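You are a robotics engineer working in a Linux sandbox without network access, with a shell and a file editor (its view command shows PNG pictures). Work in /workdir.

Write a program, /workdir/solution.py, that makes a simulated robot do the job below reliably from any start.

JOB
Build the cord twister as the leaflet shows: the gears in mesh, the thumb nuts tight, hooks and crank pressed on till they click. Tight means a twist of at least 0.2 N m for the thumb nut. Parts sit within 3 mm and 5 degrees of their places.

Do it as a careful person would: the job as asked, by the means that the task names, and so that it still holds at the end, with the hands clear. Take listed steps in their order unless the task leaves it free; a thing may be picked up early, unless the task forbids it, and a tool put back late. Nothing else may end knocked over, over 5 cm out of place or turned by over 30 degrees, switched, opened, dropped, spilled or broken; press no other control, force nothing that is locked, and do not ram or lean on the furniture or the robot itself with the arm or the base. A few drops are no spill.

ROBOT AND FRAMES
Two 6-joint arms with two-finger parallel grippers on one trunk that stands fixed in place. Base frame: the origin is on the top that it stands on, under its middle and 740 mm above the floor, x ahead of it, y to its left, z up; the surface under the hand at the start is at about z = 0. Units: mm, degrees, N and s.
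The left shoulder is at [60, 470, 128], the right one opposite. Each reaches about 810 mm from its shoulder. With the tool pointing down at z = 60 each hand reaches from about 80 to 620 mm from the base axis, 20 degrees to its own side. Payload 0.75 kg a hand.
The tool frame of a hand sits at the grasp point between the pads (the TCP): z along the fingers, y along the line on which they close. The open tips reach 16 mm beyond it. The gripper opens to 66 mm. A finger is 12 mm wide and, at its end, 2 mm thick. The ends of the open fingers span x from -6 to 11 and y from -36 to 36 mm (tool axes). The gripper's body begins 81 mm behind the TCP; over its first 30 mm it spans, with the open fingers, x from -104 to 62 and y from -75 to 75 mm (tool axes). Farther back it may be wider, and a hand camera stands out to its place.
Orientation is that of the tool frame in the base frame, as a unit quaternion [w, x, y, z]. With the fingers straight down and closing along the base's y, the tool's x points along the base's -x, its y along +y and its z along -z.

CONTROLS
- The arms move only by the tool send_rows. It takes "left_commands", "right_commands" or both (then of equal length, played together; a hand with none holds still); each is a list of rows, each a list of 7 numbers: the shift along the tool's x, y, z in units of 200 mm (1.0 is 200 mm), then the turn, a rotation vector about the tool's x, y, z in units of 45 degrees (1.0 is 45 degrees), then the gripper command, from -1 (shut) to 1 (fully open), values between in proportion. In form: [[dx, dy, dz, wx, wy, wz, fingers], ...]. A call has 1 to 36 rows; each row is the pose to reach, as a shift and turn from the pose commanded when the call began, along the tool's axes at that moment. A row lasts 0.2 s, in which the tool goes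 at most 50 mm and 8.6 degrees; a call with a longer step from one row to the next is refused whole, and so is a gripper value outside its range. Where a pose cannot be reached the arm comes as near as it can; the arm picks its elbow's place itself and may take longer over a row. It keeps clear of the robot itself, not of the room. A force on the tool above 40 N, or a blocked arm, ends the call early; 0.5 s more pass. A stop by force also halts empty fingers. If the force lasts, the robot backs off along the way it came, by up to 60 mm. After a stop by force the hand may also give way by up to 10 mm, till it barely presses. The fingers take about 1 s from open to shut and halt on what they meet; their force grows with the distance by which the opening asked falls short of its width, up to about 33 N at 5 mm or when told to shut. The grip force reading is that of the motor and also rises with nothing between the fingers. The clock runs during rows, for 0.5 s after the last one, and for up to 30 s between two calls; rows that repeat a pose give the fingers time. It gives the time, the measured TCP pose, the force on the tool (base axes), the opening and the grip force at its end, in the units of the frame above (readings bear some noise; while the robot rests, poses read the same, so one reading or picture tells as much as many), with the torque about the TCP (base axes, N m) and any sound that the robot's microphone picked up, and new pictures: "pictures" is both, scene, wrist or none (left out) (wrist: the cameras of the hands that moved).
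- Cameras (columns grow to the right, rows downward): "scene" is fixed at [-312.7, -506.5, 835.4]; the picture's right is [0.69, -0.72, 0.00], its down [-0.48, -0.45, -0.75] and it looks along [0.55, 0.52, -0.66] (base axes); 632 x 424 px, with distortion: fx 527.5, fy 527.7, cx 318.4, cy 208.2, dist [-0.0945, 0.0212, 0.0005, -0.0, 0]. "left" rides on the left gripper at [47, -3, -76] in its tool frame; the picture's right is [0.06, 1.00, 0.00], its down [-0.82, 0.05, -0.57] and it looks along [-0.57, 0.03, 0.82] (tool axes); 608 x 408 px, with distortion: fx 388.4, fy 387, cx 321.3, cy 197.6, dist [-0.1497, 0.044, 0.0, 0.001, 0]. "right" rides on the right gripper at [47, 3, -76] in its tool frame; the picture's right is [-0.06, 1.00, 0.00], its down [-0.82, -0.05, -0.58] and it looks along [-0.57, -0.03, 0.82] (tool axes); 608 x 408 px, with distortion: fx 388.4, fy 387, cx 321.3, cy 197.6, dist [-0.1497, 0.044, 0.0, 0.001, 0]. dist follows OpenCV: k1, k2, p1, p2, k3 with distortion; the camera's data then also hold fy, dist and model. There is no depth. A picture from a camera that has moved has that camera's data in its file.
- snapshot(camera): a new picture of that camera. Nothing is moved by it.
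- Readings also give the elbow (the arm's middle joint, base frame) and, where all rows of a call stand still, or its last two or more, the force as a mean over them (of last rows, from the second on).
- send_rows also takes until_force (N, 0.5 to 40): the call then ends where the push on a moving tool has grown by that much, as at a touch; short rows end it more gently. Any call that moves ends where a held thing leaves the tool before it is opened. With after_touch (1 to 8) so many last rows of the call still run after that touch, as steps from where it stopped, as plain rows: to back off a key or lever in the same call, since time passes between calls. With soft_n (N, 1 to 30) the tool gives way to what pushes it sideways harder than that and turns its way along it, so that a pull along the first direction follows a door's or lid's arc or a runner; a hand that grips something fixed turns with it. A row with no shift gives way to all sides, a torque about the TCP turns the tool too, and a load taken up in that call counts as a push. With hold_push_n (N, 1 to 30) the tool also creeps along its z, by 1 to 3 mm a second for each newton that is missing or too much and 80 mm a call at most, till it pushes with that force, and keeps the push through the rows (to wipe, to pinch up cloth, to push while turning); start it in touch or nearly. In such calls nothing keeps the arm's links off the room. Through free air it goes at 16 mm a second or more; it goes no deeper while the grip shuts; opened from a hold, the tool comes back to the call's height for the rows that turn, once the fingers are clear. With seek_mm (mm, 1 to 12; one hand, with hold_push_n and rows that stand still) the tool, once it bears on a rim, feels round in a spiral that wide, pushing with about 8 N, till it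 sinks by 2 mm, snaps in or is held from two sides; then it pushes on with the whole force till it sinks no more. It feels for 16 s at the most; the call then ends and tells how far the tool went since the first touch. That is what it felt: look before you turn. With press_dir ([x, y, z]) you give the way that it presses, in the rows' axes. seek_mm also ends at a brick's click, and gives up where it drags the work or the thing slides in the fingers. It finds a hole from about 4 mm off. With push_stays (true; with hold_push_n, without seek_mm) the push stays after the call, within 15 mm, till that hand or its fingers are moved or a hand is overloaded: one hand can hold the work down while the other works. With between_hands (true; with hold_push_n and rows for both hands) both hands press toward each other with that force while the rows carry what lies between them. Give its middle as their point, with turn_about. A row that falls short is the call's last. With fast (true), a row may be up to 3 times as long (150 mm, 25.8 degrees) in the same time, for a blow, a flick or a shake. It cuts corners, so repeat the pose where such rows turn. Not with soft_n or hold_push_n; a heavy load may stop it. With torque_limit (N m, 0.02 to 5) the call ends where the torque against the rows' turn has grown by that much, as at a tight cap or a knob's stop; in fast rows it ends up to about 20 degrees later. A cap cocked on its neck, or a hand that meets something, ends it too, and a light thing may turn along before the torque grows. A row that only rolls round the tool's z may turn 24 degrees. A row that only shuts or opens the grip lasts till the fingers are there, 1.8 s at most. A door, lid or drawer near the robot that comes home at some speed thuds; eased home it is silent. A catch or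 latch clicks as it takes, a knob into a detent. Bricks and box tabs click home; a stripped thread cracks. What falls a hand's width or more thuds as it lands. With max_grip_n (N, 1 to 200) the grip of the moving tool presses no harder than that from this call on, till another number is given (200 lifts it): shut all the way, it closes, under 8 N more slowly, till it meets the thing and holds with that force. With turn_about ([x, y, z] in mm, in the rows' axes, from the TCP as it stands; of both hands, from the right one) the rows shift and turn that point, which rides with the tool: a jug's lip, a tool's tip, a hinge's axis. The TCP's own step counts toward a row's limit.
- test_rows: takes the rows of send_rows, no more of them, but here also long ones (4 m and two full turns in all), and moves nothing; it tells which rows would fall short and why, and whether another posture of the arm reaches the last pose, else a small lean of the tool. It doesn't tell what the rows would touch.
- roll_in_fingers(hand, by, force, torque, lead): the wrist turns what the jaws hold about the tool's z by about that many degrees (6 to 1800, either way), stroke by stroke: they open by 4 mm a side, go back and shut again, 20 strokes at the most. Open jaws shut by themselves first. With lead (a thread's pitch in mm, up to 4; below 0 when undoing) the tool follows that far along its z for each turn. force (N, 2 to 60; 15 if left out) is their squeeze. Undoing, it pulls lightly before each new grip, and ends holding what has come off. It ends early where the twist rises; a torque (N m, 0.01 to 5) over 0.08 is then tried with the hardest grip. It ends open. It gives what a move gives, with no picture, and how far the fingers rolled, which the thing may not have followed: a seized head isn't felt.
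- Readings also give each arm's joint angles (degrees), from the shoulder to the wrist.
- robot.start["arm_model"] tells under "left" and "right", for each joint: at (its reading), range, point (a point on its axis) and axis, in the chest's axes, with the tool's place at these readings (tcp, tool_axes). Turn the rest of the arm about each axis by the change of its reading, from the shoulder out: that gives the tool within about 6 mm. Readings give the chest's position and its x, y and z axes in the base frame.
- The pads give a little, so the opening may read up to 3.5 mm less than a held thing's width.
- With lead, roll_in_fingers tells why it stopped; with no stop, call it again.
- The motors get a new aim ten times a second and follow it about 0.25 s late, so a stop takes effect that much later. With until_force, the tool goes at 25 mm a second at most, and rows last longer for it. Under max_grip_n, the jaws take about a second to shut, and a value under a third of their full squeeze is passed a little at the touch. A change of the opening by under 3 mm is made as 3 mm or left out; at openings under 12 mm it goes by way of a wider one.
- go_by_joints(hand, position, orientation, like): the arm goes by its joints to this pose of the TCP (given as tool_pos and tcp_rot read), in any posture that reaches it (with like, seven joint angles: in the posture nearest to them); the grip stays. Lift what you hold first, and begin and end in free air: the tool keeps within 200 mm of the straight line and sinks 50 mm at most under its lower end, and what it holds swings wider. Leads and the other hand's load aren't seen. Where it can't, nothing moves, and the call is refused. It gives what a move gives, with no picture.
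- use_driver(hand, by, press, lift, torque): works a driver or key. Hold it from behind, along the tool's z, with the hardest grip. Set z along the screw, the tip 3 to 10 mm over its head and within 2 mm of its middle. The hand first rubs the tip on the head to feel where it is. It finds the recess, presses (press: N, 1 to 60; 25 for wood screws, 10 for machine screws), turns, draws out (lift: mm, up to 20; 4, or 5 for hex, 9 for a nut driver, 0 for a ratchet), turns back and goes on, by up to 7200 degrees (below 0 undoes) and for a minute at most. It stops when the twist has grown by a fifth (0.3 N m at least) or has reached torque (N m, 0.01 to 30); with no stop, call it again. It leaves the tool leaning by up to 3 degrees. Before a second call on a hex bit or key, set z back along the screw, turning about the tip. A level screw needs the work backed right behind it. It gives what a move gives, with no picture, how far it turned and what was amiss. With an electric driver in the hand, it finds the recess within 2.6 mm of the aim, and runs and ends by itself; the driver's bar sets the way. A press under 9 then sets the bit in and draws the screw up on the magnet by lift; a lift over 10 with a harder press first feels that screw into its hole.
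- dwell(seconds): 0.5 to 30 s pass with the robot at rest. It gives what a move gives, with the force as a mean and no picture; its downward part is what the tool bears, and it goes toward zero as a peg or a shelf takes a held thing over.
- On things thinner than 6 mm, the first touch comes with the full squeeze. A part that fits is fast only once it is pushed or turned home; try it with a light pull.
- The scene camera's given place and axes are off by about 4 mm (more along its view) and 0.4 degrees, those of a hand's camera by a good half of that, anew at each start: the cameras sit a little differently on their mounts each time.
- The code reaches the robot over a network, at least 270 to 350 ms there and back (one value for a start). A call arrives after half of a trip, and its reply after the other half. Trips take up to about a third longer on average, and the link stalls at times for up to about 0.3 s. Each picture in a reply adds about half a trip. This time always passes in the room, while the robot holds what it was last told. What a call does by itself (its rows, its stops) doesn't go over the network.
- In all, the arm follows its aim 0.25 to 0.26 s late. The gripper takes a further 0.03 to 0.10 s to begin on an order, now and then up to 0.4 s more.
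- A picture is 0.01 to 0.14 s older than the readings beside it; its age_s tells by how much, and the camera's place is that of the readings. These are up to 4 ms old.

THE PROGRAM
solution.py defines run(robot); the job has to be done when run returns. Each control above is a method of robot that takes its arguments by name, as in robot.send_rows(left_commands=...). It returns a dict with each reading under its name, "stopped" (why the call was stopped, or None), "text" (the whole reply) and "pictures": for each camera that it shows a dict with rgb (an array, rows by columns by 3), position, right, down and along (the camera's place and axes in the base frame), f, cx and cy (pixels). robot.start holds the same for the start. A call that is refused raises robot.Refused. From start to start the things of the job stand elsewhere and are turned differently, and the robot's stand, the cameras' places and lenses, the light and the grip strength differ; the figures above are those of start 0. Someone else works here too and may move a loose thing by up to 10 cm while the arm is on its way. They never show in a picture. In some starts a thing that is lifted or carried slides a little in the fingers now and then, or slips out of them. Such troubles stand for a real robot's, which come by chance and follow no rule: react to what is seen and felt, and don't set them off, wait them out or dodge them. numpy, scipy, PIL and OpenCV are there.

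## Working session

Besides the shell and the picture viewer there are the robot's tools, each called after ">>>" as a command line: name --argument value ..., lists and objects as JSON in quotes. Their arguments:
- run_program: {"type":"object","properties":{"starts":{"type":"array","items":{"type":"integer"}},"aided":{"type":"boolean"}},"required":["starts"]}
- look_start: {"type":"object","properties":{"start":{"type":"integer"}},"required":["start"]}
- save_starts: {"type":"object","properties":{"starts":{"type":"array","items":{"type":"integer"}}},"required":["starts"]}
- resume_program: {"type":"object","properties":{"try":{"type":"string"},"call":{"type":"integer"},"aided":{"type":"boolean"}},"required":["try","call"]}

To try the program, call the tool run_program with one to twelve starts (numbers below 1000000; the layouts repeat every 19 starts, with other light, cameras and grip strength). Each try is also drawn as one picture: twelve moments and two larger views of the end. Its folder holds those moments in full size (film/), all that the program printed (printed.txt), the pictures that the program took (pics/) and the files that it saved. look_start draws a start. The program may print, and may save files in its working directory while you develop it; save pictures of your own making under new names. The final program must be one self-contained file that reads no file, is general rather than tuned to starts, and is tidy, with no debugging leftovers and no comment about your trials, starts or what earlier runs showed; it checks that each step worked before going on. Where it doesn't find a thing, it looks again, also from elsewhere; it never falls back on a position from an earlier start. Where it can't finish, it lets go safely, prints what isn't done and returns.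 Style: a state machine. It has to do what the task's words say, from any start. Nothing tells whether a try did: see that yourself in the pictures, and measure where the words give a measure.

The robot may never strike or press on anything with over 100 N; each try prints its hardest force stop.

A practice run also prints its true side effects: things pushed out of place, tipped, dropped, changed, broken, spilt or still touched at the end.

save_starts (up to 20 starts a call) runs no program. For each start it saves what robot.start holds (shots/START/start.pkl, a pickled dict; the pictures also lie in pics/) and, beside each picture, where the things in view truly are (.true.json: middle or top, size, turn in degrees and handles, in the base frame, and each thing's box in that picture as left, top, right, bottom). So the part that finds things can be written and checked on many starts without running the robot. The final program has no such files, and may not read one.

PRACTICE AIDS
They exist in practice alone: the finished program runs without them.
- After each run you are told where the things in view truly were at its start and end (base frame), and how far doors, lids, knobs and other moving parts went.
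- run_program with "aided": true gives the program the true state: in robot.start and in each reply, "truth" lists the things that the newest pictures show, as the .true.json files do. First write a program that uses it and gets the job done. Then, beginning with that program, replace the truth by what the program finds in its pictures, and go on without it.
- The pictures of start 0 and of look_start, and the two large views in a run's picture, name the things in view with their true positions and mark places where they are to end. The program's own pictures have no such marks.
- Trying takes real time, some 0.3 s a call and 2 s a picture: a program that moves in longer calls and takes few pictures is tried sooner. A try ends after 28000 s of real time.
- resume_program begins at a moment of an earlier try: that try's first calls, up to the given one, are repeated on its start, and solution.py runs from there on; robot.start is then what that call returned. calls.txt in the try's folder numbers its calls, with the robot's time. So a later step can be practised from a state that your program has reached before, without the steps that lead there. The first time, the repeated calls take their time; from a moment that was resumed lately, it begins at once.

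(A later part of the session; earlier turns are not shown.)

```bash
cd /workdir; cat src/f_plan.py src/d_arm.py
```

```text
# ---------------------------------------------------------------------------
# Room for the hand: grips and ways that keep clear of everything known
# ---------------------------------------------------------------------------

HOME = {"left": np.array([270.0, 330.0, 0.0]), "right": np.array([270.0, -300.0, 0.0])}
PARKED = {"left": frame((260, 450, 200), DOWN), "right": frame((270, -420, 220), DOWN)}
FINGER_POINTS = np.array([(x, y, TIP_Z - up) for up in (0, 3, 6, 10, 15, 21, 28, 37, 47, 58)
                          for x in np.linspace(-1.9 - 0.245 * up, 8.1 + 0.21 * up, 4) for y in (0, 1.8 + 0.4 * up)])
BODY_POINTS = np.array([(x, y, -81) for x in np.linspace(-104, 62, 11) for y in np.linspace(-75, 75, 9)]
                       + [(x, y, z) for x in (-104, -20, 62) for y in (-75, 0, 75) for z in (-111,)]
                       + [(x, y, -60) for x in (-26, 26) for y in (-62, -30, 30, 62)]
                       + [point for z in (-160, -230) for point in ring(58, z, 8)])


class Room:
    """A map of heights over the table, widened by a little and by more."""

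    CORNER, SIZE = np.array([-250, -800]), (1100, 1700)

    def __init__(self, solids):
        heights = np.zeros(self.SIZE, np.float32)
        for solid in sorted(solids, key=lambda solid: solid.corners[:, 2].max()):
            polygon = cv2.convexHull(np.int32(np.round((solid.corners[:, :2] - self.CORNER)[:, ::-1])))
            cv2.fillConvexPoly(heights, polygon, float(solid.corners[:, 2].max()))
        self.tight = cv2.dilate(heights, np.ones((3, 3)))
        self.loose = cv2.dilate(heights, np.ones((13, 13)))

    def above(self, points, heights):
        cells = np.clip(np.round(points[:, :2] - self.CORNER).astype(int), 0, np.array(self.SIZE) - 1)
        return (points[:, 2] - heights[cells[:, 0], cells[:, 1]]).min()

    def free(self, thing, margin=14):
        """Whether there is bare table under and round a thing."""
        corners = corners_of(thing.solids)[:, :2] - self.CORNER
        low, high = np.int32(corners.min(0) - margin), np.int32(corners.max(0) + margin)
        mask = np.zeros(high - low, np.uint8)
        polygon = cv2.convexHull(np.int32(corners - low)[:, ::-1].copy())
        cv2.fillConvexPoly(mask, polygon, 1)
        cv2.polylines(mask, [polygon], True, 1, 2 * margin)
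        return not self.tight[low[0]:high[0], low[1]:high[1]][mask > 0].any()

    def clearance(self, pose, opening, loosely=False, load=()):
        """How far the hand, and the points of a load, are above what stands under them."""
        fingers = apply(pose, np.vstack([*pair(FINGER_POINTS, opening), *load]))
        return min(self.above(fingers, self.loose if loosely else self.tight),
                   self.above(apply(pose, BODY_POINTS), self.loose) - 4)


def leeway(side, joints, opening):
    """How far the hand is from where the robot will not let it go."""
    tool, gaps = forward(side, joints), [50.0]
    for middle, radius, low, high in KEEP_OUT:
        if norm(tool[:2, 3] - middle) < radius + 150:
            points = apply(tool, np.vstack([*pair(FINGER_POINTS, opening), BODY_POINTS]))
            gaps.append(np.max([norm(points[:, :2] - middle) - radius, low - points[:, 2], points[:, 2] - high], 0).min())
    return min(gaps)


def backed(pose, height):
    """The pose lifted by a height; near the robot's feet it is drawn away from them as well."""
    for middle, radius, _, _ in KEEP_OUT:
        if norm(pose[:2, 3] - middle) < radius + 45:
            return shifted(pose, height * np.r_[0.7 * unit(pose[:2, 3] - middle), 1])
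    return shifted(pose, Z * height)


def strain(arm, pose, opening):
    """How awkward a pose is for an arm: 0 well inside its ranges, more where it has failed, None outside."""
    joints = arm.solve(pose)
    gap = leeway(arm.side, joints, opening) if within_limits(joints) else -np.inf
    if gap < -5:
        return None
    spare = np.minimum(joints - JOINT_LOW, JOINT_HIGH - joints)
    misses = [step_between(pose, failure) for failure in arm.failures]
    failures = sum(norm(miss[:3]) < 48 and norm(miss[3:]) < 20 for miss in misses)
    return np.maximum(0, 1 - spare / (20, 10, 25, 40, 20, 25)).sum() + max(0, 8 - gap) / 3 + 5 * failures


def raised(arm, pose, height):
    """The pose lifted to a height, drawn towards the arm's home as far as it takes to be reached."""
    lifted = shifted(pose, Z * max(0, height - pose[2, 3]))
    inwards = unit((HOME[arm.side] - pose[:3, 3]) * (1, 1, 0))
    return next((shifted(lifted, inwards * way) for way in range(0, 160, 10)
                 if arm.reaches(shifted(lifted, inwards * way))), lifted)


def route(arm, goal, room, load=(), pace=30.0):
    """Joint readings of a way up, across and down to a goal."""
    start, best, best_gap = arm.pose, None, -np.inf
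    if norm((goal - start)[:2, 3]) < 25 and norm(step_between(start, goal)[3:]) < 8:
        return arm.line(goal, pace=pace)
    for height, detour in itertools.product((125, 175, 230), ((0, 0), (0.6, 0), (0, 0.6), (0.6, 0.6), (1, 1))):
        ends = [raised(arm, start, height), raised(arm, goal, height)]
        vias = [shifted(end, (HOME[arm.side] - end[:3, 3]) * (share, share, 0)) for end, share in zip(ends, detour) if share]
        stops = [arm.solve(pose) for pose in (ends[0], *vias, ends[1])]
        if any(joints is None for joints in stops):
            continue
        across = [joints for legs in zip(stops, stops[1:]) for joints in arm.swing(*legs, pace)]
        poses = [true_pose(arm.side, joints, arm.errors) for joints in across]
        gaps = [min(room.clearance(pose, arm.opening, True, load), leeway(arm.side, joints, WIDE), pose[2, 3] - 70)
                for joints, pose in zip(across, poses)]
        gap = min(gaps) - min(12, gaps[0], gaps[-1])
        if gap > best_gap:
            best, best_gap = arm.line(ends[0], start, pace) + across + arm.line(goal, ends[1], pace), gap
        if gap > -1:
            break
    if best is None or best_gap < -12:
        raise OutOfReach(f"there is no clear way for the {arm.side} arm")
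    return best


def grip_on(thing, yaw, pitch, rise=0.0, lean=0.0):
    """The tool pose that holds a thing. For a lying one, yaw counts from its bore, and the hand may lean round that."""
    hold, pad, bore = HOLDS[thing.kind], pad_of(thing.kind), heading(thing.pose[:, 2])
    rotation = hand_turn(yaw if thing.upright else bore + yaw, pitch)
    dip = -((TIPS - pad) @ rotation.T)[:, 2].min()
    if thing.upright:
        return frame(apply(thing.pose, (*hold.point[:2], hold.floor + dip)) - rotation @ pad, rotation)
    about = frame(apply(thing.pose, hold.point), turn(towards(bore) * lean))
    return about @ frame(Z * (rise + min(0, dip + 2 - hold.width / 2)) - rotation @ pad, rotation)


def resting(thing):
    """The pose in which a thing would rest on the table, with its middle over the origin."""
    bore = Z if thing.upright else unit(thing.pose[:3, 2] * (1, 1, 0))
    side = unit(np.cross(bore, thing.pose[:3, 0] * (1, 1, thing.kind != "crank")))
    pose = frame(rotation=np.c_[np.cross(side, bore), side, bore])
    lowest = apply(pose, corners_of(SHAPES[thing.kind]))[:, 2].min()
    return shifted(pose, -apply(pose, middle_of(thing.kind)) * (1, 1, 0) - Z * lowest)


def grip_choices(thing):
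    """Ways to take a thing: a cost, and the arguments of grip_on."""
    if thing.upright:
        return [(abs(pitch) / 12, yaw, pitch) for pitch in (0, 15, -15, 30, -30, -44) for yaw in range(0, 360, 15)]
    depths = ((0, 0, 0), (1.2, 2.5, 0), (2.5, 3.5, 20), (2.5, 3.5, -20), (3.5, 4, 28), (3.5, 4, -28), (4, 5, 0))
    steep = [(3 + abs(pitch - 50) / 10, 180, pitch + tilt_of(thing.pose) - 90) for pitch in (50, 46, 54)]
    return steep + [(cost + abs(pitch) / 25, yaw, pitch, rise, lean) for yaw in (0, 180)
                    for pitch in (0, 20, -20, 35, -35) for cost, rise, lean in depths]


def fitness(arm, pose, room, width, lift=45):
    """The cost of having the open hand at a pose and the opening to use there, or None if it cannot be there."""
    cost = strain(arm, pose, width + 14)
    if cost is None or not arm.reaches(backed(pose, lift)):
        return None
    for penalty, spare, loosely, least in ((0, 14, True, 0.4), (1, 14, False, 0.4), (2, 7, False, 0.4), (12, 5, False, -3)):
        if room.clearance(pose, width + spare, loosely) > least:
            return cost + penalty, width + spare
    return None

# ---------------------------------------------------------------------------
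# An arm. Its poses are true poses: readings corrected by a model of its errors that is learnt from the base.
# ---------------------------------------------------------------------------

WIDE, SHUT = 66.0, 0.0
# Six joint offsets, the give of five joints under load (degrees per N m), and the seat of the fingers.
ERRORS_EXPECTED = np.r_[np.zeros(6), 0.05, 0.05, 0.3, 0.1, 0.0, np.zeros(6)]
ERRORS_SPREAD = np.array([1.5, 1, 1, 2, 2, 2.5, 0.06, 0.12, 0.4, 0.3, 0.1, 0.4, 0.3, 0.6, 0.15, 0.15, 0.1])
SIGHTING_NOISE = np.diag([0.2, 0.2, 0.2, 0.06, 0.06, 0.06]) ** 2


class Trouble(Exception):
    """A step did not go as planned."""


class OutOfReach(Trouble):
    """The arm has no way to a pose."""


def weight_torques(side, joints):
    tool, points, axes = chain(side, joints)
    masses = [((points[1] + points[2]) / 2, 0.8), ((points[2] + points[3]) / 2, 0.7), (apply(tool, (-15, 0, -120)), 0.7)]
    torques = np.zeros(6)
    for joint in range(1, 6):
        for place, mass in masses[min(joint - 1, 2):]:
            lever = place - points[joint]
            torques[joint] += (axes[joint, 1] * lever[0] - axes[joint, 0] * lever[1]) * mass * 9.81e-3
    return torques


def joint_errors(side, joints, errors):
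    return errors[:6] + np.r_[0, errors[6:11]] * weight_torques(side, joints)


def true_pose(side, joints, errors):
    return forward(side, joints + joint_errors(side, joints, errors)) @ frame(errors[11:14], turn(errors[14:]))


def camera_of(picture):
    left, _, right = np.linalg.svd(np.array([picture["right"], picture["down"], picture["along"]]).T)
    return frame(picture["position"], left @ right)


def eased(count):
    share = np.arange(1, count + 1) / count
    return share - 0.6 * np.sin(2 * np.pi * share) / (2 * np.pi)


class Arm:
    def __init__(self, robot, side):
        self.robot, self.side = robot, side
        self.errors, self.slack, self.opening = ERRORS_EXPECTED.copy(), np.zeros(6), WIDE
        self.failures, self.clicked = [], False
        self.read(robot.start)
        picture = robot.start["pictures"][side]
        self.mount, self.gains = inv(forward(side, self.joints)) @ camera_of(picture), white_balance(picture)
        fingers = [Solid(corners, "finger") for corners in pair(FINGER, self.gap)]
        fit = Fit([View(picture, self.mount)], fingers, np.eye(4), (3, 3, 3, 0.25, 0.25, 0.25), (16, 10, 6, 3, 2))
        if fit.support > 0.4:
            self.mount = inv(fit.pose) @ self.mount

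    def read(self, reply):
        w, x, y, z = reply[self.side + "_tcp_rot"]
        self.reply, self.gap = reply, reply[self.side + "_finger_gap"]
        self.joints = inverse(self.side, frame(reply[self.side + "_tool_pos"], Rotation.from_quat([x, y, z, w]).as_matrix()))
        self.push, self.twist = reply[self.side + "_ft_force"][2], reply[self.side + "_torque"][2]
        self.clicked |= any(sound in str(reply.get("heard")) for sound in ("snap", "click"))

    @property
    def pose(self):
        return true_pose(self.side, self.joints, self.errors)

    def solve(self, pose):
        """The joint readings at which the tool truly has this pose, or None."""
        joints = inverse(self.side, pose @ inv(frame(self.errors[11:14], turn(self.errors[14:]))))
        return joints - joint_errors(self.side, joints, self.errors) if 16 < joints[2] < 184 else None

    def reaches(self, pose):
        return within_limits(self.solve(pose))

    def look(self):
        if self.side not in (self.reply.get("pictures") or {}):
            self.reply = dict(self.reply, pictures=self.robot.snapshot(camera=self.side)["pictures"])
        return Shot(self, self.reply["pictures"][self.side])

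    def line(self, goal, start=None, pace=25.0):
        """Joint readings along a straight line, about pace mm a row."""
        start = self.pose if start is None else start
        step = step_between(start, goal)
        count = int(np.ceil(max(norm(step[:3]) / pace, norm(step[3:]) / 4.0, 0.5)))
        return [self.solve(nudged(start, step * share)) for share in eased(count)]

    def swing(self, start, goal, pace=25.0):
        """Joint readings along an even turn of all joints."""
        poses = [forward(self.side, start + (goal - start) * share) for share in np.linspace(0, 1, 9)]
        steps = np.array([step_between(*ends) for ends in zip(poses, poses[1:])])
        count = int(np.ceil(8 * max(norm(steps[:, :3]).max() / pace, norm(steps[:, 3:]).max() / (0.17 * pace), 0.1)))
        return [start + (goal - start) * share for share in eased(count)]

    def friction(self, joints):
        """How far each joint rests off its command: by the arm's weight, and to either side of that by friction."""
        load = weight_torques(self.side, joints)[1]
        return np.array([0, -0.19 * load, -0.3, 0, 0, 0]), np.array([0.33, 0.1 + 0.085 * abs(load), 0.4, 0.07, 0.07, 0.24])

    def follow(self, path, picture=False, pressing=False, **options):
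        """Move through joint readings, leading each joint by the slack that its friction takes up.

        With pressing, the way by which the arm stays short of its goal is kept in mind for the next move.
        """
        if any(joints is None for joints in path):
            raise OutOfReach(f"the {self.side} arm is too short")
        sag, band = self.friction(self.joints)
        last, aims = self.joints, [self.joints + sag + self.slack]
        for joints in (*path, path[-1]):
            sag, band = self.friction(joints)
            moves = abs(joints - last) > 0.03
            self.slack = np.where(moves, np.sign(joints - last) * band, np.clip(self.slack, -band, band))
            last = np.where(moves, joints, last)
            aim = last + sag + self.slack
            step = step_between(forward(self.side, aims[-1]), forward(self.side, aim))
            aims += list(np.linspace(aims[-1], aim, 2 + int(max(norm(step[:3]) / 46, norm(step[3:]) / 7.8)))[1:])
        poses = [forward(self.side, aim) for aim in aims]
        while len(poses) > 1:
            origin, rows = inv(poses[0]), []
            while len(poses) > 1 and len(rows) < 36 and not (rows and norm(np.array(rows[-1][3:6])) > 3.5):
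                poses.pop(0)
                rows.append(self.row(origin @ poses[0]))
            self.send(rows, picture and len(poses) == 1, **options)
            if self.reply["stopped"]:
                self.slack = np.zeros(6)
                raise Trouble(self.reply["stopped"])
            if any("out of reach" in name for name in self.reply):
                self.failures.append(true_pose(self.side, path[-1], self.errors))
                raise OutOfReach(f"the {self.side} arm fell short")
        if pressing:
            self.slack = self.slack + last - self.joints

    def row(self, change):
        return [float(value) for value in (*change[:3, 3] / 200, *turn_of(change) / 45, self.opening / 33 - 1)]

    def send(self, rows, picture=False, **options):
        if picture:
            options["pictures"] = "wrist"
        self.read(self.robot.send_rows(**{self.side + "_commands": rows}, **options))

    def go(self, goal, pace=25.0, **options):
        self.follow(self.line(goal, pace=pace), **options)

    def relax(self):
        """Stop pressing."""
        self.follow([self.joints])

    def settle(self, goal, within=0.7, tries=4):
        """Correct the tool's place sideways with the wrist alone, whose joints have next to no friction."""
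        for _ in range(tries):
            tool, points, axes = chain(self.side, self.joints)
            miss = step_between(self.pose, goal)[[0, 1, 5]]
            if norm(miss[:2]) < within and abs(miss[2]) < within / 2:
                break
            slopes = np.c_[np.radians(np.cross(axes[3:], tool[:3, 3] - points[3:]))[:, :2], axes[3:, 2]].T
            self.follow([self.joints + np.r_[0, 0, 0, np.clip(np.linalg.lstsq(slopes, miss, rcond=0.02)[0], -2, 2)]])

    def roll(self, angle, step=23.0, picture=False, **options):
        """Turn the last joint alone."""
        turns = np.linspace(0, angle, 2 + int(abs(angle) / step))[1:]
        rest = self.row(np.eye(4))
        self.send([[*rest[:5], float(part) / 45, rest[6]] for part in (*turns, turns[-1])], picture, **options)
        self.slack[5] = np.sign(angle) * self.friction(self.joints)[1][5]
        if self.reply["stopped"]:
            self.slack = np.zeros(6)

    def grip(self, opening, picture=False, **options):
        self.opening = opening
        self.send([self.row(np.eye(4))] * 2, picture, **options)


class Shot(View):
    """A hand camera's picture, with the arm's state at that moment."""

    def __init__(self, arm, picture):
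        self.arm, self.joints, self.tool = arm, arm.joints, arm.pose
        fingers = [apply(self.tool, side) for side in pair(FINGER_SHADOW, arm.gap)]
        super().__init__(picture, self.tool @ arm.mount, fingers, arm.gains)

    def refresh(self):
        self.tool = true_pose(self.arm.side, self.joints, self.arm.errors)
        self.camera = self.tool @ self.arm.mount


def calibrate(arms, sightings, base):
    """Fit the arms' errors and the base's place to sightings (shot, fit) of the base; returns the base's pose."""
    size = len(ERRORS_SPREAD)
    expected = np.r_[np.tile(ERRORS_EXPECTED, len(arms)), base[:2, 3], heading(base[:, 0])]
    spread = np.r_[np.tile(ERRORS_SPREAD, len(arms)), 50, 50, 10]
    seen = []
    for shot, base_in_tool, evidence in sightings:
        noise = np.linalg.inv(evidence + 1e-3 * np.eye(6)) + SIGHTING_NOISE
        seen.append((arms.index(shot.arm), shot.joints, base_in_tool, np.linalg.cholesky(np.linalg.inv(noise)).T))

    def misses(values):
        back, found = inv(flat((*values[-3:-1], 0), values[-1])), []
        for index, joints, base_in_tool, scale in seen:
            miss = back @ true_pose(arms[index].side, joints, values[index * size:][:size]) @ base_in_tool
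            found.append(scale @ np.r_[miss[:3, 3], turn_of(miss)])
        return np.array(found)

    values = expected.copy()
    for attempt in range(6):
        now = misses(values)
        trust = 1 / np.sqrt(1 + (norm(now)[:, None] / (3 + 300 / 5 ** attempt)) ** 2)
        slopes = np.array([((misses(values + 0.01 * step) - now) * trust).ravel() for step in np.diag(spread)]).T / 0.01
        pull = slopes.T @ (now * trust).ravel() + (values - expected) / spread
        values = values - spread * np.linalg.solve(slopes.T @ slopes + np.eye(len(values)), pull)
    for index, arm in enumerate(arms):
        arm.errors = values[index * size:][:size]
    return flat((*values[-3:-1], 0), values[-1])
```

```bash
cd /workdir; cat src/e_things.py src/c_shapes.py
```

```text
# ---------------------------------------------------------------------------
# Finding things
# ---------------------------------------------------------------------------


def standing(period=1.0, step=1.0):
    return [flat((0, 0, 0), yaw) for yaw in np.arange(0, period, step)]


def lying(anchor, height, rolls=(0,), step=15, tilt=90):
    """Poses of a part on its side that has its point anchor so high over the origin."""
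    return [flat((0, 0, height), yaw) @ frame(rotation=turn(Y * tilt)) @ flat((0, 0, 0), roll) @ frame(-np.array(anchor))
            for yaw in range(0, 360, step) for roll in rolls]


# How a kind of thing is given away by a patch of a tint (its size, height and fill), the poses in which it may
# rest about that patch, and how much of its outline has to be seen from far and from near.
Look = collections.namedtuple("Look", "tint size height fill poses far near", defaults=(None, None, None))
LOOKS = {
    "peg board": Look("wood", 40, 8, 0.3, standing(360, 4), 0.55),
    "roll": Look("wood", 12, 40, 0.45, standing(), 0.4),
    "cover": Look("knob", 5, 15, 0.35, standing(360, 3), 0.6, 0.55),
    "crank gear": Look("red", 14, 9, 0.5, standing(15, 3.75), 0.55, 0.55),
    "crank": Look("red", 4, 9, 0.3, lying((29.9, 0, 35), 8.5, (90, -90), 10), 0.5, 0.5),
    "small gear": Look("yellow", 7, 9, 0.35, standing(30, 7.5), 0.55, 0.55),
    "nut": Look("yellow", 7, 8, 0.35, standing(), 0.67, 0.7),
    "sleeve": Look("dark", 5, 12, 0.35, standing(), 0.68, 0.52),
    "middle gear": Look("busy", 20, 8, 0.1, standing(15, 3.75), 0.43, 0.45),
    "hook": Look("steel", 6, 8, 0.2, lying((0, 0, 12), 8) + lying((0, 0, 12), 8.7, tilt=104), 0.38, 0.45),
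}
TABLE = np.stack(np.meshgrid(np.arange(-40, 680, 2.0), np.arange(-440, 700, 2.0), [0.0], indexing="ij"), -1)[:, :, 0]


class Thing:
    def __init__(self, kind, pose, score=0.0):
        self.kind, self.pose, self.score = kind, pose, score

    @property
    def solids(self):
        return [solid.moved(self.pose) for solid in SHAPES[self.kind]]

    @property
    def middle(self):
        return apply(self.pose, middle_of(self.kind))

    @property
    def upright(self):
        return tilt_of(self.pose) < 20


def corners_of(solids):
    return np.vstack([solid.corners for solid in solids])


def middle_of(kind):
    corners = corners_of(SHAPES[kind])
    return (corners.min(0) + corners.max(0)) / 2


def spread_of(pose, doubts, about=(0, 0, 0)):
    """Doubts along and about outer axes through a point of a thing, as a covariance in the thing's own axes."""
    axes = np.kron(np.eye(2), pose[:3, :3].T)
    axes[:3, 3:] = np.radians(np.cross(about, pose[:3, :3]).T)
    return axes @ np.diag(np.array(doubts, float) ** 2) @ axes.T


def patches(views, look, aside=None):
    """The places at which the views agree on a patch of the tint, the strongest first."""
    places, amount, seen = TABLE + Z * look.height, np.zeros(TABLE.shape[:2], np.float32), 0.0
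    for index, view in enumerate(views):
        pixels = view.pixels(places)
        weight = view.clear(pixels) * np.float32(np.clip((520 - norm(places - view.eye)) / 200, 0, 1))
        if aside:
            weight *= ~view.lookup(aside[index], pixels)
        amount, seen = amount + weight * view.lookup(tint(view, look.tint), pixels), seen + weight
    share = amount / np.maximum(seen, 0.1)
    amount = cv2.GaussianBlur(share, (0, 0), look.size / 2)
    if look.tint == "steel":
        amount -= 1.5 * cv2.GaussianBlur(share, (0, 0), 2 * look.size)
    peaks = (amount == cv2.dilate(amount, np.ones((9, 9)))) & (amount > look.fill)
    found = []
    for place in TABLE[peaks][np.argsort(-amount[peaks])]:
        if all(norm(place - other) > max(10, look.size) for other in found):
            found.append(place)
    return found


def best_views(views, points, count, aside=None):
    """The views that show some points best."""
    ranked = []
    for index, view in enumerate(views):
        pixels = view.pixels(points)
        shown = (view.clear(pixels) & ~view.lookup(aside[index], pixels) if aside else view.clear(pixels)).mean()
        distance = norm(points.mean(0) - view.eye)
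        if shown > 0.45 and distance < 500:
            ranked.append((shown ** 3 / (distance + 100), view))
    return [view for _, view in sorted(ranked, key=lambda entry: -entry[0])[:count]]


def varied(poses, count):
    """The first so many poses, and after them the first that points in each other direction."""
    chosen = poses[:count]
    for pose in poses[count:]:
        if all(pose[:3, 2] @ other[:3, 2] < 0.5 for other in chosen):
            chosen.append(pose)
    return chosen


def sheen(pose, views):
    """How much of the body of a hook at this pose looks like steel."""
    shown = [tint(view, "steel")[view.covered([HOOK_BODY[0].moved(pose)]) & (view.hidden == 0)] for view in views]
    return sum(map(np.sum, shown)) / (sum(map(len, shown)) + 150)


def search(kind, views, poses, reach, spread, tries, others=(), axes=(X, Y)):
    """The best fit of a thing from some poses, each slid by up to reach mm. A hook's body is found before its loop."""

    def fits(solids, starts):
        return [Fit(views, solids, start, spread(start), (5, 3, 2), others) for start in starts]

    if kind == "hook":
        bodies = fits(HOOK_BODY, varied(scan(views, HOOK_BODY, poses, reach, others, axes), tries))
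        bodies = varied([fit.pose for fit in sorted(bodies, key=lambda fit: -fit.merit)], tries // 2 + 1)
        if sheen(bodies[0], views) < 0.3:
            return fits(SHAPES[kind], bodies[:1])[0]
        rolls = [body @ flat((0, 0, 0), roll) for body in bodies for roll in range(0, 360, 20)]
        pose = best_of(fits(SHAPES[kind], varied(scan(views, SHAPES[kind], rolls, 1.5, others, axes), tries))).pose
        across = unit(np.cross(pose[:3, 2], Z) if axes[1] is Y else axes[1])
        poses, reach = [nudged(pose, np.r_[0, 0, 0, across * angle]) for angle in range(-9, 10, 3)], 2.5
    return best_of(fits(SHAPES[kind], scan(views, SHAPES[kind], poses, reach, others, axes)[:tries]))


def identify(kind, views, poses, reach, others=()):
    """The thing of this kind that best explains the views, from some poses slid by up to reach mm."""

    def spread(pose):
        lean = 0.5 if tilt_of(pose) < 20 else 6
        return spread_of(pose, (3, 3, 1.5, lean, lean, 5), HOLDS[kind].point if kind in HOLDS else (0, 0, 0))

    thing = Thing(kind, search(kind, views, poses, reach, spread, 3 if kind == "hook" else 1, others).pose)
    thing.score = support_of(thing, views, others)
    return thing


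def support_of(thing, views, others):
    """How much of a thing's outline is seen; the views that show most of it count most."""
    fits = [Fit([view], SHAPES[thing.kind], thing.pose, (1, 1, 1, 0.5, 0.5, 0.5), (3, 2), others) for view in views]
    return sum(fit.support * fit.count for fit in fits) / (sum(fit.count for fit in fits) + 1)


def fit_held(shot, kind, in_hand):
    """The fit of a part between the fingers, which may have slid or turned there."""
    pad, expected = pad_of(kind), shot.tool @ in_hand

    def spread(pose, slide=2.0):
        doubts = spread_of(inv(shot.tool) @ pose, (slide, 0.4, slide, 1, 2 + slide, 1), apply(inv(pose) @ shot.tool, pad))
        return doubts + np.diag([0, 0, 0, 0, 0, 6 if kind == "hook" else 2]) ** 2

    fit = Fit([shot], SHAPES[kind], expected, spread(expected, 1.0), (8, 5, 3, 2))
    settled = fit.support > 0.72 and norm(fit.step[:3]) < 1.5 and norm(fit.step[3:5]) < 3
    for outs, angles in (((-3, 0, 3, 6), range(-20, 21, 4)), (range(-8, 13, 4), range(-44, 45, 4))):
        if not settled:
            slides = [shot.tool @ frame(pad + Z * out, turn(Y * angle)) @ frame(-pad) @ in_hand for out in outs for angle in angles]
            other = search(kind, [shot], slides, 6, spread, 6, axes=(shot.tool[:3, 0], 0.1 * shot.tool[:3, 1]))
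            fit = other if other.merit > 1.1 * fit.merit + 2 else fit
            settled = fit.support > 0.55
    return fit


def clutter(place, views, explained):
    """The share of unexplained detail round a place."""
    around, rough = np.vstack([place + ring(radius, 0, 64) for radius in (28, 32, 36, 40)]), []
    for view in views:
        pixels = view.pixels(around)
        free = view.clear(pixels) & (view.lookup(cv2.dilate(np.uint8(view.covered(explained)), np.ones((9, 9))), pixels) == 0)
        rough += list(view.lookup(tint(view, "rough"), pixels)[free])
    return sum(rough) / (len(rough) + 1)


def find_things(views, wanted, fixed, known=(), doubt=lambda thing: 0, where=lambda place: True):
    """Find so many things of each kind, the doubted ones last. The fixed solids and the known things are left aside."""
    found, aside = [], [view.covered(fixed) for view in views]

    def set_aside(thing):
        solids = {"peg board": [], "cover": thing.solids[1:]}.get(thing.kind, thing.solids)
        for view, mask in zip(views, aside):
            mask |= cv2.dilate(np.uint8(view.covered(solids)), np.ones((5, 5))) > 0

    for thing in known:
        set_aside(thing)
    for kind, look in LOOKS.items():
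        if not wanted.get(kind):
            continue
        boards = [thing for thing in (*known, *found) if thing.kind == "peg board"]
        candidates = []
        places = [place for place in patches(views, look, aside)
                  if where(place) and norm(place) > 64 and min(norm((place - shoulder)[:2]) for shoulder in SHOULDER.values()) < 680]
        for place in places[:8 + 2 * wanted[kind]]:
            poses = [shifted(pose, place) for pose in look.poses]
            near = [board for board in boards if np.all(abs(apply(inv(board.pose), place)[:2]) < (125, 55))]
            if any(np.all(abs(apply(inv(board.pose), place)[:2]) < (104, 34)) for board in near) and kind != "roll":
                poses += [shifted(pose, Z * 8) for pose in poses]
            chosen = best_views(views, place + ring(2 * look.size, look.height), 3, aside)
            if chosen:
                others = [solid for other in (*known, *found) for solid in other.solids
                          if other in near or kind == "hook" and norm(other.middle - place) < 180]
                thing = identify(kind, chosen, poses, 6 + 0.6 * look.size, others)
                if kind == "hook":
                    thing.score *= min(1, sheen(thing.pose, chosen) / 0.6)
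                    thing.score *= 1 - 1.5 * clutter(thing.middle, chosen, [*fixed, *others])
                candidates.append(thing)
        count = 0
        for thing in sorted(candidates, key=lambda thing: 0.15 * doubt(thing) - thing.score):
            rivals = [other for other in (*known, *found) if other.kind == kind or other.kind not in ("peg board", "cover")]
            if count < wanted[kind] and thing.score > look.far and all(
                    norm(thing.middle - other.middle) > 18 for other in rivals):
                found.append(thing)
                set_aside(thing)
                count += 1
        for view in views:
            view.slopes.clear()
    return found


def find_base(view):
    """The fit of the bare base, from the pattern of its brass washers, or None."""
    green, pins = tint(view, "green"), np.array([(*pin, 0) for pin in (MIDDLE_PIN, CRANK_PIN, *SMALL_PINS)])
    washers = np.array([place for place in patches([view], Look("yellow", 6, WASHER_TOP, 0.2))
                        if view.lookup(green, view.pixels(place + ring(15, PLATE_TOP))).mean() > 0.5])
    plate = np.array([(x, y, PLATE_TOP) for x in np.linspace(-95, 95, 9) for y in np.linspace(-60, 60, 7)])
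    guesses = []
    for one, other in itertools.combinations(washers, 2):
        for first, second in itertools.permutations(pins, 2):
            if abs(norm(other - one) / norm(second - first) - 1) < 0.2:
                pose = flat((one + other) / 2, heading(other - one) - heading(second - first)) @ frame(-(first + second) / 2)
                misses = norm(apply(pose, pins)[:, None] - washers).min(0)
                pixels = view.pixels(apply(pose, plate))
                greens = view.lookup(green, pixels)[view.clear(pixels)]
                guesses.append((np.maximum(0, 1 - misses / 12).sum() + 4 * greens.sum() / (len(greens) + 1), pose))
    guesses.sort(key=lambda guess: -guess[0])
    fits = [Fit([view], BASE, pose, (15, 15, 20, 5, 5, 5), (24, 16, 10, 6, 3, 2)) for _, pose in guesses[:3]]
    fits = [fit for fit in fits if fit.support > 0.7 and fit.count > 80]
    return max(fits, key=lambda fit: fit.support) if fits else None


def find_leaflet(views, fixed):
    """The leaflet's pose: where the rims of its prints are green inside and not outside. None if it is not seen."""
    marks, signs = [], []
    for corners in LEAFLET_PRINTS:
        for start, end in zip(corners, np.roll(corners, -1, 0)):
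            outwards = unit(end - start)[::-1] * (-1, 1)
            for share, sign in itertools.product((0.25, 0.75), (1, -1)):
                marks.append((0, *(start + (end - start) * share - 6 * sign * outwards)))
                signs.append(sign)
    marks = apply(LEAFLET_FACE, marks)
    places = np.stack(np.meshgrid(np.arange(420, 680, 6.0), np.arange(-200, 500, 6.0), [0.0]), -1).reshape(-1, 1, 3)
    greens = [(view, tint(view, "green") & ~view.covered(fixed)) for view in views if view.camera[0, 2] > 0.35][:6]
    best, best_score = None, 0.3
    for yaw in range(-18, 19, 3):
        points, amount, seen = places + apply(flat((0, 0, 0), yaw), marks), 0.0, 0.3
        for view, green in greens:
            pixels = view.pixels(points)
            amount, seen = amount + view.lookup(green, pixels) * view.clear(pixels), seen + view.clear(pixels)
        score = np.broadcast_to(amount / seen, points.shape[:2]) @ signs / (len(signs) / 2)
        if score.max() > best_score:
            best, best_score = flat(places[score.argmax(), 0], yaw), score.max()
    return best

# ---------------------------------------------------------------------------
# Shapes of the kit and of the hand. A part's origin is the middle of its bore's mouth, z runs up the bore.
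# ---------------------------------------------------------------------------

PLATE_TOP, WASHER_TOP, PIN_TOP, POST_TOP = 11.0, 13.0, 23.0, 57.3
COVER_FOOT, COVER_TOP, THREAD_TOP, SHAFT_TOP = 36.0, 41.0, 47.0, 55.0
CATCH_TOP, CATCH_FOOT = 47.0, 46.0
MIDDLE_PIN, CRANK_PIN = (25.0, 0.0), (-35.3, 0.0)
SMALL_PINS = [tuple(MIDDLE_PIN + 45.3 * towards(angle)[:2]) for angle in (0, 120, -120)]
POSTS = [(-87.7, 0.0), (57.7, 51.9), (57.7, -51.9)]
PAD_X, TIP_Z = 2.8, 16.2


def gear(paint, teeth, root, tip, hub, shaft):
    middle = (root + tip) / 2
    tooth = [(radius, side * width, z) for radius, width in ((root - 0.5, 1.8), (middle, 1.6), (tip, 0.7))
             for side in (-1, 1) for z in (0.2, 6.4)] + [(root - 0.5, 0, 7.8), (tip - 0.6, 0, 7.6)]
    solids = [Solid(apply(flat((0, 0, 0), k * 360 / teeth), tooth), paint) for k in range(teeth)]
    solids.append(drum(paint, (root, 0.2), (root, 7.6)))
    solids.append(drum("steel" if paint == "white" else paint, (hub, 8), (hub, 21), (hub - 0.8, 21.8)))
    if shaft:
        solids.append(drum("steel", (4.7, 22), (4.7, 31.5), weight=0.4))
        solids.append(drum("steel", (3.5, 32), (3.5, 40.3), (2.2, 42)))
    return solids


def wire(path):
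    """A bent steel wire in the plane y = 0, through points (x, z)."""
    bead = 1.2 * unit(np.array([(x, y, z) for x in (-1, 0, 1) for y in (-1, 0, 1) for z in (-1, 0, 1) if x or y or z]))
    return [Solid(np.vstack([bead + (x, 0, z) for x, z in ends]), "wire", weight=0.5) for ends in zip(path, path[1:])]


HOOK_CREASES = [(3.75, 0, -90, -90), (8, 0, -90, 0), (8, 15.3, 0, 45), (5, 18.4, 45, 90)]
HOOK_BODY = [drum("steel", (8, 0), (8, 15.3), (5, 18.4), creases=HOOK_CREASES)] + wire([(0, 18.4), (0, 23.6)])
HOOK_LOOP = wire([(0, 23.6)] + [(0, 32.8) + 7.75 * towards(angle)[:2] for angle in np.linspace(-48, 183, 9)])
SHAPES = {
    "middle gear": gear("white", 24, 27.1, 32.0, 11.9, False),
    "crank gear": gear("red", 24, 27.1, 32.0, 11.9, True),
    "small gear": gear("yellow", 12, 12.0, 17.0, 9.9, True),
    "sleeve": [drum("black", (8, 0.2), (8, 24.8), creases=[(3.5, 24.8, 90, 90), (8, 24.8, 0, 90)])],
    "cover": [block("glass", (-127, 63), (-66, 66), (0, 5), hides=False), drum("black", (9.9, 5), (9.9, 24), (9, 25))],
    "nut": [drum("yellow", (12.8, 2.2), (12.8, 13), creases=[(3.3, 13, 90, 90), (12.8, 13, 0, 90)])],
    "hook": HOOK_BODY + HOOK_LOOP,
    "crank": [drum("black", (9, 0), (9, 17.2)), block("black", (-8.6, 37.3), (-6.5, 6.5), (17.2, 22.2)),
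              drum("red", (5.7, 22.2), (7.8, 24.3), (7.8, 44), (5.7, 46.1), at=(29.9, 0))],
    "peg board": [block("wood", (-100, 100), (-30, 30), (0, 8)), drum("wood", (4, 8), (4, 25), at=(79, 20.5))]
    + [drum("wood", (3.2, 8), (3.2, 20), at=(x, -7.5)) for x in (-77.5, -26, 25.5, 77.5)],
    "roll": [drum("wood", (18, 0), (18, 76), (6, 85)), drum("wood", (5, 85), (5, 97))],
}
# The plate is made of tiles, since the lens bends long edges.
PLATE_RIM, BASE = np.array([104.7, 69.7, np.inf]), []
for x, y in itertools.product((-105, -52.5, 0, 52.5), (-70, -23.3, 23.3)):
    tile = block("green", (x, x + 52.5), (y, y + 46.7), (0, PLATE_TOP - 1.4), weight=0)
    tile.corners = np.clip(tile.corners, -PLATE_RIM, PLATE_RIM)
    top = np.clip(tile.corners[1::2] + 1.4 * Z, 1.4 - PLATE_RIM, PLATE_RIM - 1.4)
    BASE += [tile, Solid([*tile.corners[1::2], *top], "green")]
for pin in [MIDDLE_PIN, CRANK_PIN, *SMALL_PINS]:
    BASE.append(drum("yellow", (8, PLATE_TOP), (8, WASHER_TOP), at=pin))
    BASE.append(drum("steel", (2.8, WASHER_TOP), (2.8, PIN_TOP - 1), (1.8, PIN_TOP), at=pin, weight=0.3))
for post in POSTS:
    BASE.append(drum(None, (3, PLATE_TOP), (3, 43), at=post))
    BASE.append(drum("steel", (3, 43), (3, POST_TOP - 1.2), (2, POST_TOP - 0.2), at=post, weight=0.5))

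# The leaflet's origin is the middle of its foot; it leans back along x, and two green prints give it away.
LEAFLET_FACE = frame(rotation=turn(Y * 30))
LEAFLET = [block(None, (x - 12, x + 10), (y - 8, y + 113), (0, min(265, 15 + 1.73 * (x + 12))))
           for x in range(0, 170, 12) for y in range(-210, 210, 105)]
LEAFLET_PRINTS = [np.array([(-73, 16), (-176, 16), (-176, 85), (-73, 85)]), np.array([(83, 40), (-9, 18), (-32, 60), (60, 82)])]
ROBOT = [drum(None, (52, 0), (52, 50)), drum(None, (36, 0), (36, 400))]
for shoulder in SHOULDER.values():
    ROBOT += [Solid([(shoulder[0] + x, shoulder[1] + side * y, z) for side in (-1, 1) for z in (0, 8)
                     for x, y in ((115, 43), (54, 102), (-39, 102), (-210, 50))]), drum(None, (70, 0), (70, 170), at=shoulder)]
# Round its feet the robot keeps its hands out of these discs: middle, radius, lower and upper face.
KEEP_OUT = [(SHOULDER["left"][:2], 117, 36, 86), (SHOULDER["right"][:2], 117, 36, 86), (np.zeros(2), 58, 36, 62)]

FINGER = np.array([(-1.9, 0, TIP_Z), (8.1, 0, TIP_Z), (8.1, 1.75, TIP_Z), (-16, 2.35, -41.3), (20.1, 25, -41.3),
                   (-16, 25, -41.3)])
FINGER_SHADOW = np.array([(-2.6, -0.6, TIP_Z + 0.5), (8.8, -0.6, TIP_Z + 0.5), (8.8, 2.6, TIP_Z + 0.5),
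                          (-24, 2.6, -70), (21.5, 26, -41.3), (24, 34, -55), (-24, 70, -70), (4, 70, -25)])


def pair(points, gap):
    """The same points on both fingers, in the tool frame."""
    one = points + (0, gap / 2, 0)
    return [one, one * (1, -1, 1)]



# Where a part is held: its width there, the height in it that the fingertips stay above when it stands, and the
# point of it that is taken when it lies.
Hold = collections.namedtuple("Hold", "width floor point")
HOLDS = {
    "middle gear": Hold(24, 10.0, (0, 0, 16)), "crank gear": Hold(24, 10.0, (0, 0, 16)),
    "small gear": Hold(20, 10.0, (0, 0, 16)), "sleeve": Hold(16, 12.0, (0, 0, 16)), "cover": Hold(20, 7.0, (0, 0, 12)),
    "nut": Hold(26, 4.0, (0, 0, 8)), "hook": Hold(16, 3.0, (0, 0, 8.5)), "crank": Hold(16, 25.0, (29.9, 0, 35)),
}
TIPS = np.array([(-1.9, 0, TIP_Z), (8.1, 0, TIP_Z)])


def pad_of(kind):
    return np.array([0.0 if kind == "nut" else PAD_X, 0, 12.5])
```

```bash
cd /workdir; ls runs | tail -15; cat tmp/st.py; cat tmp/nn.sh; cat tmp/findtest.py; cat dev/full.py; cat dev/devhead.py
```

```text
033_start32
033_start33
033_start34
033_start35
033_start37
034_start23
034_start27
034_start28
034_start30
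034_start32
034_start33
034_start34
034_start35
034_start37
034_start38
"""offline access to a dev run's states: job,L = job_at(run, call)"""
import sys;sys.path.insert(0,'/workdir');sys.path.insert(0,'/workdir/tmp')
from dv import *
import re,os
exec(open('/workdir/dev/devhead.py').read())
_L={}
def log(run):
    if run not in _L:
        _L.clear();_L[run]=rawlog(run)
    return _L[run]
def offset(run): return int(open(f'/workdir/runs/{run}/notes.txt').readline().split()[0])
def reply(run,call):
    o=dict(log(run)[call-offset(run)]['o'])
    if o.get('pictures'): o['pictures']={k:dict(p,rgb=cv2.imdecode(p['rgb'],1)) for k,p in o['pictures'].items()}
    return o
def readings(run,call):
    while 'left_tool_pos' not in log(run)[call-offset(run)]['o']: call-=1
    return reply(run,call)
class Quiet(Dev):
    notes=[]
    def note(s,*w): Quiet.notes.append(w)
def job_at(run,call):
    n=max(k for k in (int(f.split('_')[-1][:-4]) for f in glob.glob(f'/workdir/runs/{run}/state_*.pkl')) if k<=call)
    job,_=Quiet.load_state(Fake(readings(run,n)),f'/workdir/runs/{run}/state_{n}.pkl');return job
def shot_at(job,run,call,side=None):
    arm=getattr(job,side) if side else job.arm;arm.read(dict(readings(run,call),pictures=reply(run,call)['pictures']));return arm.look()
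def lines(run,pat): return [(int(l.split()[0]),l.strip()) for l in open(f'/workdir/runs/{run}/notes.txt') if re.search(pat,l) and l[0].isdigit()]
def truth_at(run,call):
    T={}
    for e in log(run)[:call-offset(run)+1]:
        if e['o'].get('truth'): T=e['o']['truth']
    return T
def runs(pat): return [r[14:] for r in sorted(glob.glob('/workdir/runs/'+pat))]
#!/bin/bash
# nn.sh run from to
awk -v a=$2 -v b=$3 '$1+0>=a && $1+0<=b' /workdir/runs/$1/notes.txt | sed -E 's/np.float64//g; s/([0-9]\.[0-9]{2})[0-9]+/\1/g; s/  +/ /g; s/\[ /[/g' | grep -v -E " cpu |RECOVER|GO_ON|CHOOSE|LOCATE| PLAN" | cut -c1-${4:-120}
import sys;sys.path.insert(0,'/workdir/tmp')
from sv import *
from cmp import NAMES
import core
def test(run,kinds):
    arms,S,B,T,L=survey(run);t0=time.time()
    fixed=[x.moved(B) for x in BASE];Lf=find_leaflet(S,fixed);fixed+=ROBOT
    fixed+=[x.moved(l) for l in ([Lf] if Lf is not None else [flat((485,y,0)) for y in(-100,150,400)]) for x in LEAFLET]
    W=collections.Counter([s.kind for s in set(STEPS)]+['peg board','roll'])
    seen=[];ident=core.identify
    def spy(kind,views,*a,**k):
        t=ident(kind,views,*a,**k);t.views=views;t.raw=t.score;seen.append(t);return t
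    core.identify=spy;F=find_things(S,W,fixed);core.identify=ident;ims=[]
    T=[t for t in T if NAMES.get(t['name']) in W]
    def dist(t): return min([norm((t.middle-x['centre'])[:2]) for x in T if NAMES[x['name']]==t.kind]+[999])
    line='%s %.0fs%s'%(run[4:],time.time()-t0,' NOLEAFLET' if Lf is None else '')
    for k in W:
        true=[t for t in F if t.kind==k and dist(t)<14];false=sorted([t for t in seen if t.kind==k and dist(t)>30],key=lambda t:-t.score)
        miss=[x for x in T if NAMES[x['name']]==k and not any(norm((t.middle-x['centre'])[:2])<14 for t in true)]
        if k in kinds or miss: line+=' | %s %s false %s'%(k,['%.2f'%t.score for t in true],['%.2f %s'%(t.score,np.int32(t.middle[:2])) for t in false[:1]])
        for x in miss:
            near=[t for t in seen if t.kind==k and norm((t.middle-x['centre'])[:2])<30];line+=' MISS %s %s'%(np.int32(x['centre']),['%.2f/%.2f'%(t.score,t.raw) for t in near])
            for v in best_views(S,np.array(x['centre'])+ring(20,0),2): ims.append(overlay(v,SHAPES[k],near[0].pose if near else frame(np.array(x['centre'])-middle_of(k)),crop=90,scale=2,text='%s miss %s'%(run[9:],k)))
        for t in false[:1]:
            if t.score>LOOKS[k].far-0.03 and (k in kinds):
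                for v in t.views[:2]: ims.append(overlay(v,SHAPES[k],t.pose,crop=90,scale=2,text='%s false %s %.2f'%(run[9:],k,t.score)))
    return line.replace("'",""),ims
def job(a): return test(*a)
if __name__=='__main__':
    import multiprocessing as mp
    runs=[r[5:] for a in sys.argv[2:] for r in sorted(glob.glob('runs/'+a))];A=[]
    for line,ims in mp.Pool(2).imap(job,[(r,sys.argv[1].split(',')) for r in runs]): print(line,flush=True);A+=ims
    if A: sheet(A[:48],cols=8)
def _halt(job, name):
    return job.robot.log[-1]['o'].get('time', 0) > 2300 or job.troubles > 5.9


def run(robot):
    drive(robot, stop=_halt)
import pickle as _pickle, time as _time, traceback as _tb, copy as _copy
np.set_printoptions(suppress=True, linewidth=200, precision=2)


class Rec:
    def __init__(s, r):
        s.file = open('log.pkl', 'wb'); s.r = r; s.start = r.start; s.log = []; s.Refused = r.Refused; s.add('start', {}, r.start)

    def add(s, n, k, o):
        o = dict(o)
        if o.get('pictures'): o['pictures'] = {c: dict(p, rgb=cv2.imencode('.png', p['rgb'])[1]) for c, p in o['pictures'].items()}
        _pickle.dump(dict(name=n, args=k, o=o), s.file); s.file.flush(); s.log.append(dict(name=n, o={x: o[x] for x in ('time', 'left_tool_pos', 'right_tool_pos') if x in o}))

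    def __getattr__(s, n):
        def f(**k):
            o = getattr(s.r, n)(**k); s.add(n, k, o); return o
        return f

    def save(s):
        s.file.close()


def _overlay(v, solids, pose, others=(), crop=None, scale=1, text=''):
    im = np.clip(v.image, 0, 255).astype(np.uint8)
    if scale != 1: im = cv2.resize(im, None, fx=scale, fy=scale, interpolation=cv2.INTER_CUBIC)
    P = outline(v, solids, pose, others)[0]
    for u in v.pixels(apply(pose, P)): cv2.circle(im, tuple(int(x) for x in ((u + 0.5) * scale - 0.5) * 16), 8, (0, 255, 255), -1, cv2.LINE_AA, 4)
    im = im[::-1, ::-1].copy(); cv2.putText(im, str(text), (3, 14), 0, 0.45, (255, 0, 255), 1)
    return im


class Halt(Exception): pass


class Dev(Job):
    out = None; count = 0; offset = 0; stop = staticmethod(lambda job, name: False); errors = []
    def n(s): return len(s.robot.log) - 1 + Dev.offset
    def say(s, *w):
        Dev.out.write('%d %s\n' % (s.n(), ' '.join(str(x) for x in w))); Dev.out.flush()

    def pic(s, im):
        Dev.count += 1
        cv2.imwrite('n%03d.jpg' % Dev.count, im[..., ::-1], [1, 88]); return 'n%03d' % Dev.count

    def note(s, what, *w):
        if what == 'relook':
            shots, t = w
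            s.say(' relook', t.kind, '%.2f' % t.score, t.middle, 'moved', t.middle - s.part.middle, 'tilt %.1f' % tilt_of(t.pose), s.pic(_overlay(shots[-1], SHAPES[t.kind], t.pose, text='relook %.2f' % t.score)))
        elif what == 'hold':
            shot, f, old = w; new = inv(shot.tool) @ f.pose; c = frame(apply(inv(old), pad_of(s.part.kind)))
            s.say(' hold %.2f n%d' % (f.support, f.count), step_between(old @ c, new @ c), 'gap', s.arm.gap, s.pic(_overlay(shot, SHAPES[s.part.kind], f.pose, text='hold %.2f' % f.support)))
        elif what == 'base':
            shot, f, others, marks = w
            s.say(' base %.2f n%d' % (f.support, f.count), step_between(s.base, f.pose), s.pic(_overlay(shot, marks, f.pose, others, text='base %.2f' % f.support)))
        elif what == 'nut':
            shot, f = w
            s.say(' nut %.2f' % f.support, f.pose[:3, 3], 'in tool', (inv(shot.tool) @ f.pose)[:3, 3], s.pic(_overlay(shot, SHAPES['nut'], f.pose)) if f.support < 0.6 else '')
        elif what == 'built':
            shot, f, t, base = w
            s.say(' built', t.kind, '%.2f n%d' % (f.support, f.count), step_between(t.pose, inv(base) @ f.pose), s.pic(_overlay(shot, SHAPES[t.kind], f.pose, text='built %.2f' % f.support)) if f.support < 0.6 else '')
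        else:
            s.say(' ' + what, *w)

    def dump(s, name):
        d = dict(s.__dict__); d.pop('robot'); d['sighting'] = None
        arms = {}
        for k in ('left', 'right'):
            a = dict(d.pop(k).__dict__); a.pop('robot'); a.pop('reply'); arms[k] = a
        d['arm'] = s.arm.side
        enc = lambda t: None if t is None else dict(t.__dict__)
        d['part'] = s.things.index(s.part) if s.part in s.things else enc(s.part)
        d['things'] = [enc(t) for t in s.things]; d['ghosts'] = [enc(t) for t in s.ghosts]
        d['built'] = {STEPS.index(k): enc(t) for k, t in s.built.items()}
        _pickle.dump((d, arms, name), open('state_%d.pkl' % s.n(), 'wb'))
        o = next(e['o'] for e in s.robot.log[::-1] if 'left_tool_pos' in e['o'])
        print(s.n(), o['time'], *o['left_tool_pos'], *o['right_tool_pos'], file=open('sigs.txt', 'a'))

    @classmethod
    def load_state(cls, robot, path):
        d, arms, name = _pickle.load(open(path, 'rb')); s = cls.__new__(cls)
        s.__dict__.update(ghosts=[], surveys=1, troubles=0, base_lost=False, base_sure=False, fast=False, direct=True, sighting=None); s.__dict__.update(d); s.robot = robot
        for k in arms:
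            a = Arm.__new__(Arm); a.failures, a.clicked, a.gains = [], False, 1.0; a.__dict__.update(arms[k]); a.robot = robot; a.read(dict(robot.start, pictures={})); setattr(s, k, a)
        def dec(x):
            t = Thing.__new__(Thing); t.__dict__.update(x); return t
        s.arm = getattr(s, d['arm']); s.things = [dec(x) for x in d['things']]; s.ghosts = [dec(x) for x in s.ghosts]
        if isinstance(d['built'], list): s.done = len(d['built']); d['built'] = dict(enumerate(d['built']))
        s.built = {STEPS[k]: dec(x) for k, x in d['built'].items()}
        s.part = None if d['part'] is None else s.things[d['part']] if isinstance(d['part'], int) else dec(d['part'])
        Dev.offset = int(path.split('_')[-1].split('.')[0])
        return s, getattr(s, {'grasp': 'locate'}.get(name, name))

    def attempt(s, state):
        name = state.__name__
        s.dump(name)
        if Dev.stop(s, name): raise Halt
        t0 = _time.process_time()
        s.say(name.upper(), s.done, s.arm.side, s.part.kind if s.part else '', 't=%.0f' % s.robot.log[-1]['o'].get('time', 0))
        def inner():
            try: return state()
            except Exception as e:
                s.say(' TROUBLE', type(e).__name__, e, _tb.format_exc()[-900:] if not isinstance(e, Trouble) else ''); raise
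        inner.__name__ = name
        new = Job.attempt(s, inner)
        if name == 'survey': s.say(' things', [(t.kind, t.middle.round().tolist(), round(float(t.score), 2)) for t in s.things], s.left.errors, s.right.errors, 'leaflet', None if s.leaflet is None else s.leaflet[:2, 3])
        if name == 'plan': s.say(' choice', s.arm.side, s.choice, s.opening, s.direct)
        if _time.process_time() - t0 > 2: s.say(' cpu %.1f' % (_time.process_time() - t0))
        return new


def _find_state(o):
    import glob
    sig = np.r_[o['time'], o['left_tool_pos'], o['right_tool_pos']]; best = []
    for f in sorted(glob.glob('/workdir/runs/*/sigs.txt')):
        for l in open(f):
            v = np.array(l.split(), float); best.append((norm((v[1:] - sig) * np.r_[0.02, np.ones(6)]), f.replace('sigs.txt', 'state_%d.pkl' % v[0])))
    d, f = min(best); print('resume', f[14:], round(d, 2)); return f


def drive(robot, resume=None, stop=lambda job, state: False, then=None, first=None):
    robot = Rec(robot); Dev.out = open('notes.txt', 'w'); Dev.stop = staticmethod(stop); job = None
    try:
        if robot.start['time'] > 0: job, state = Dev.load_state(robot, _find_state(robot.start)); state = getattr(job, resume) if resume else state
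        else:
            job = Dev(robot); state = job.survey
        if first: state = first(job) or state
        try:
            while state: state = job.attempt(state)
        except Halt: pass
        if then: then(job)
    except Exception:
        print(_tb.format_exc()[-500:]); Dev.out.write(_tb.format_exc())
    finally:
        print('done', job and job.done, 'of', len(STEPS), 'calls', len(robot.log), 'cpu %.0f' % _time.process_time())
        robot.save(); Dev.out.close()
```

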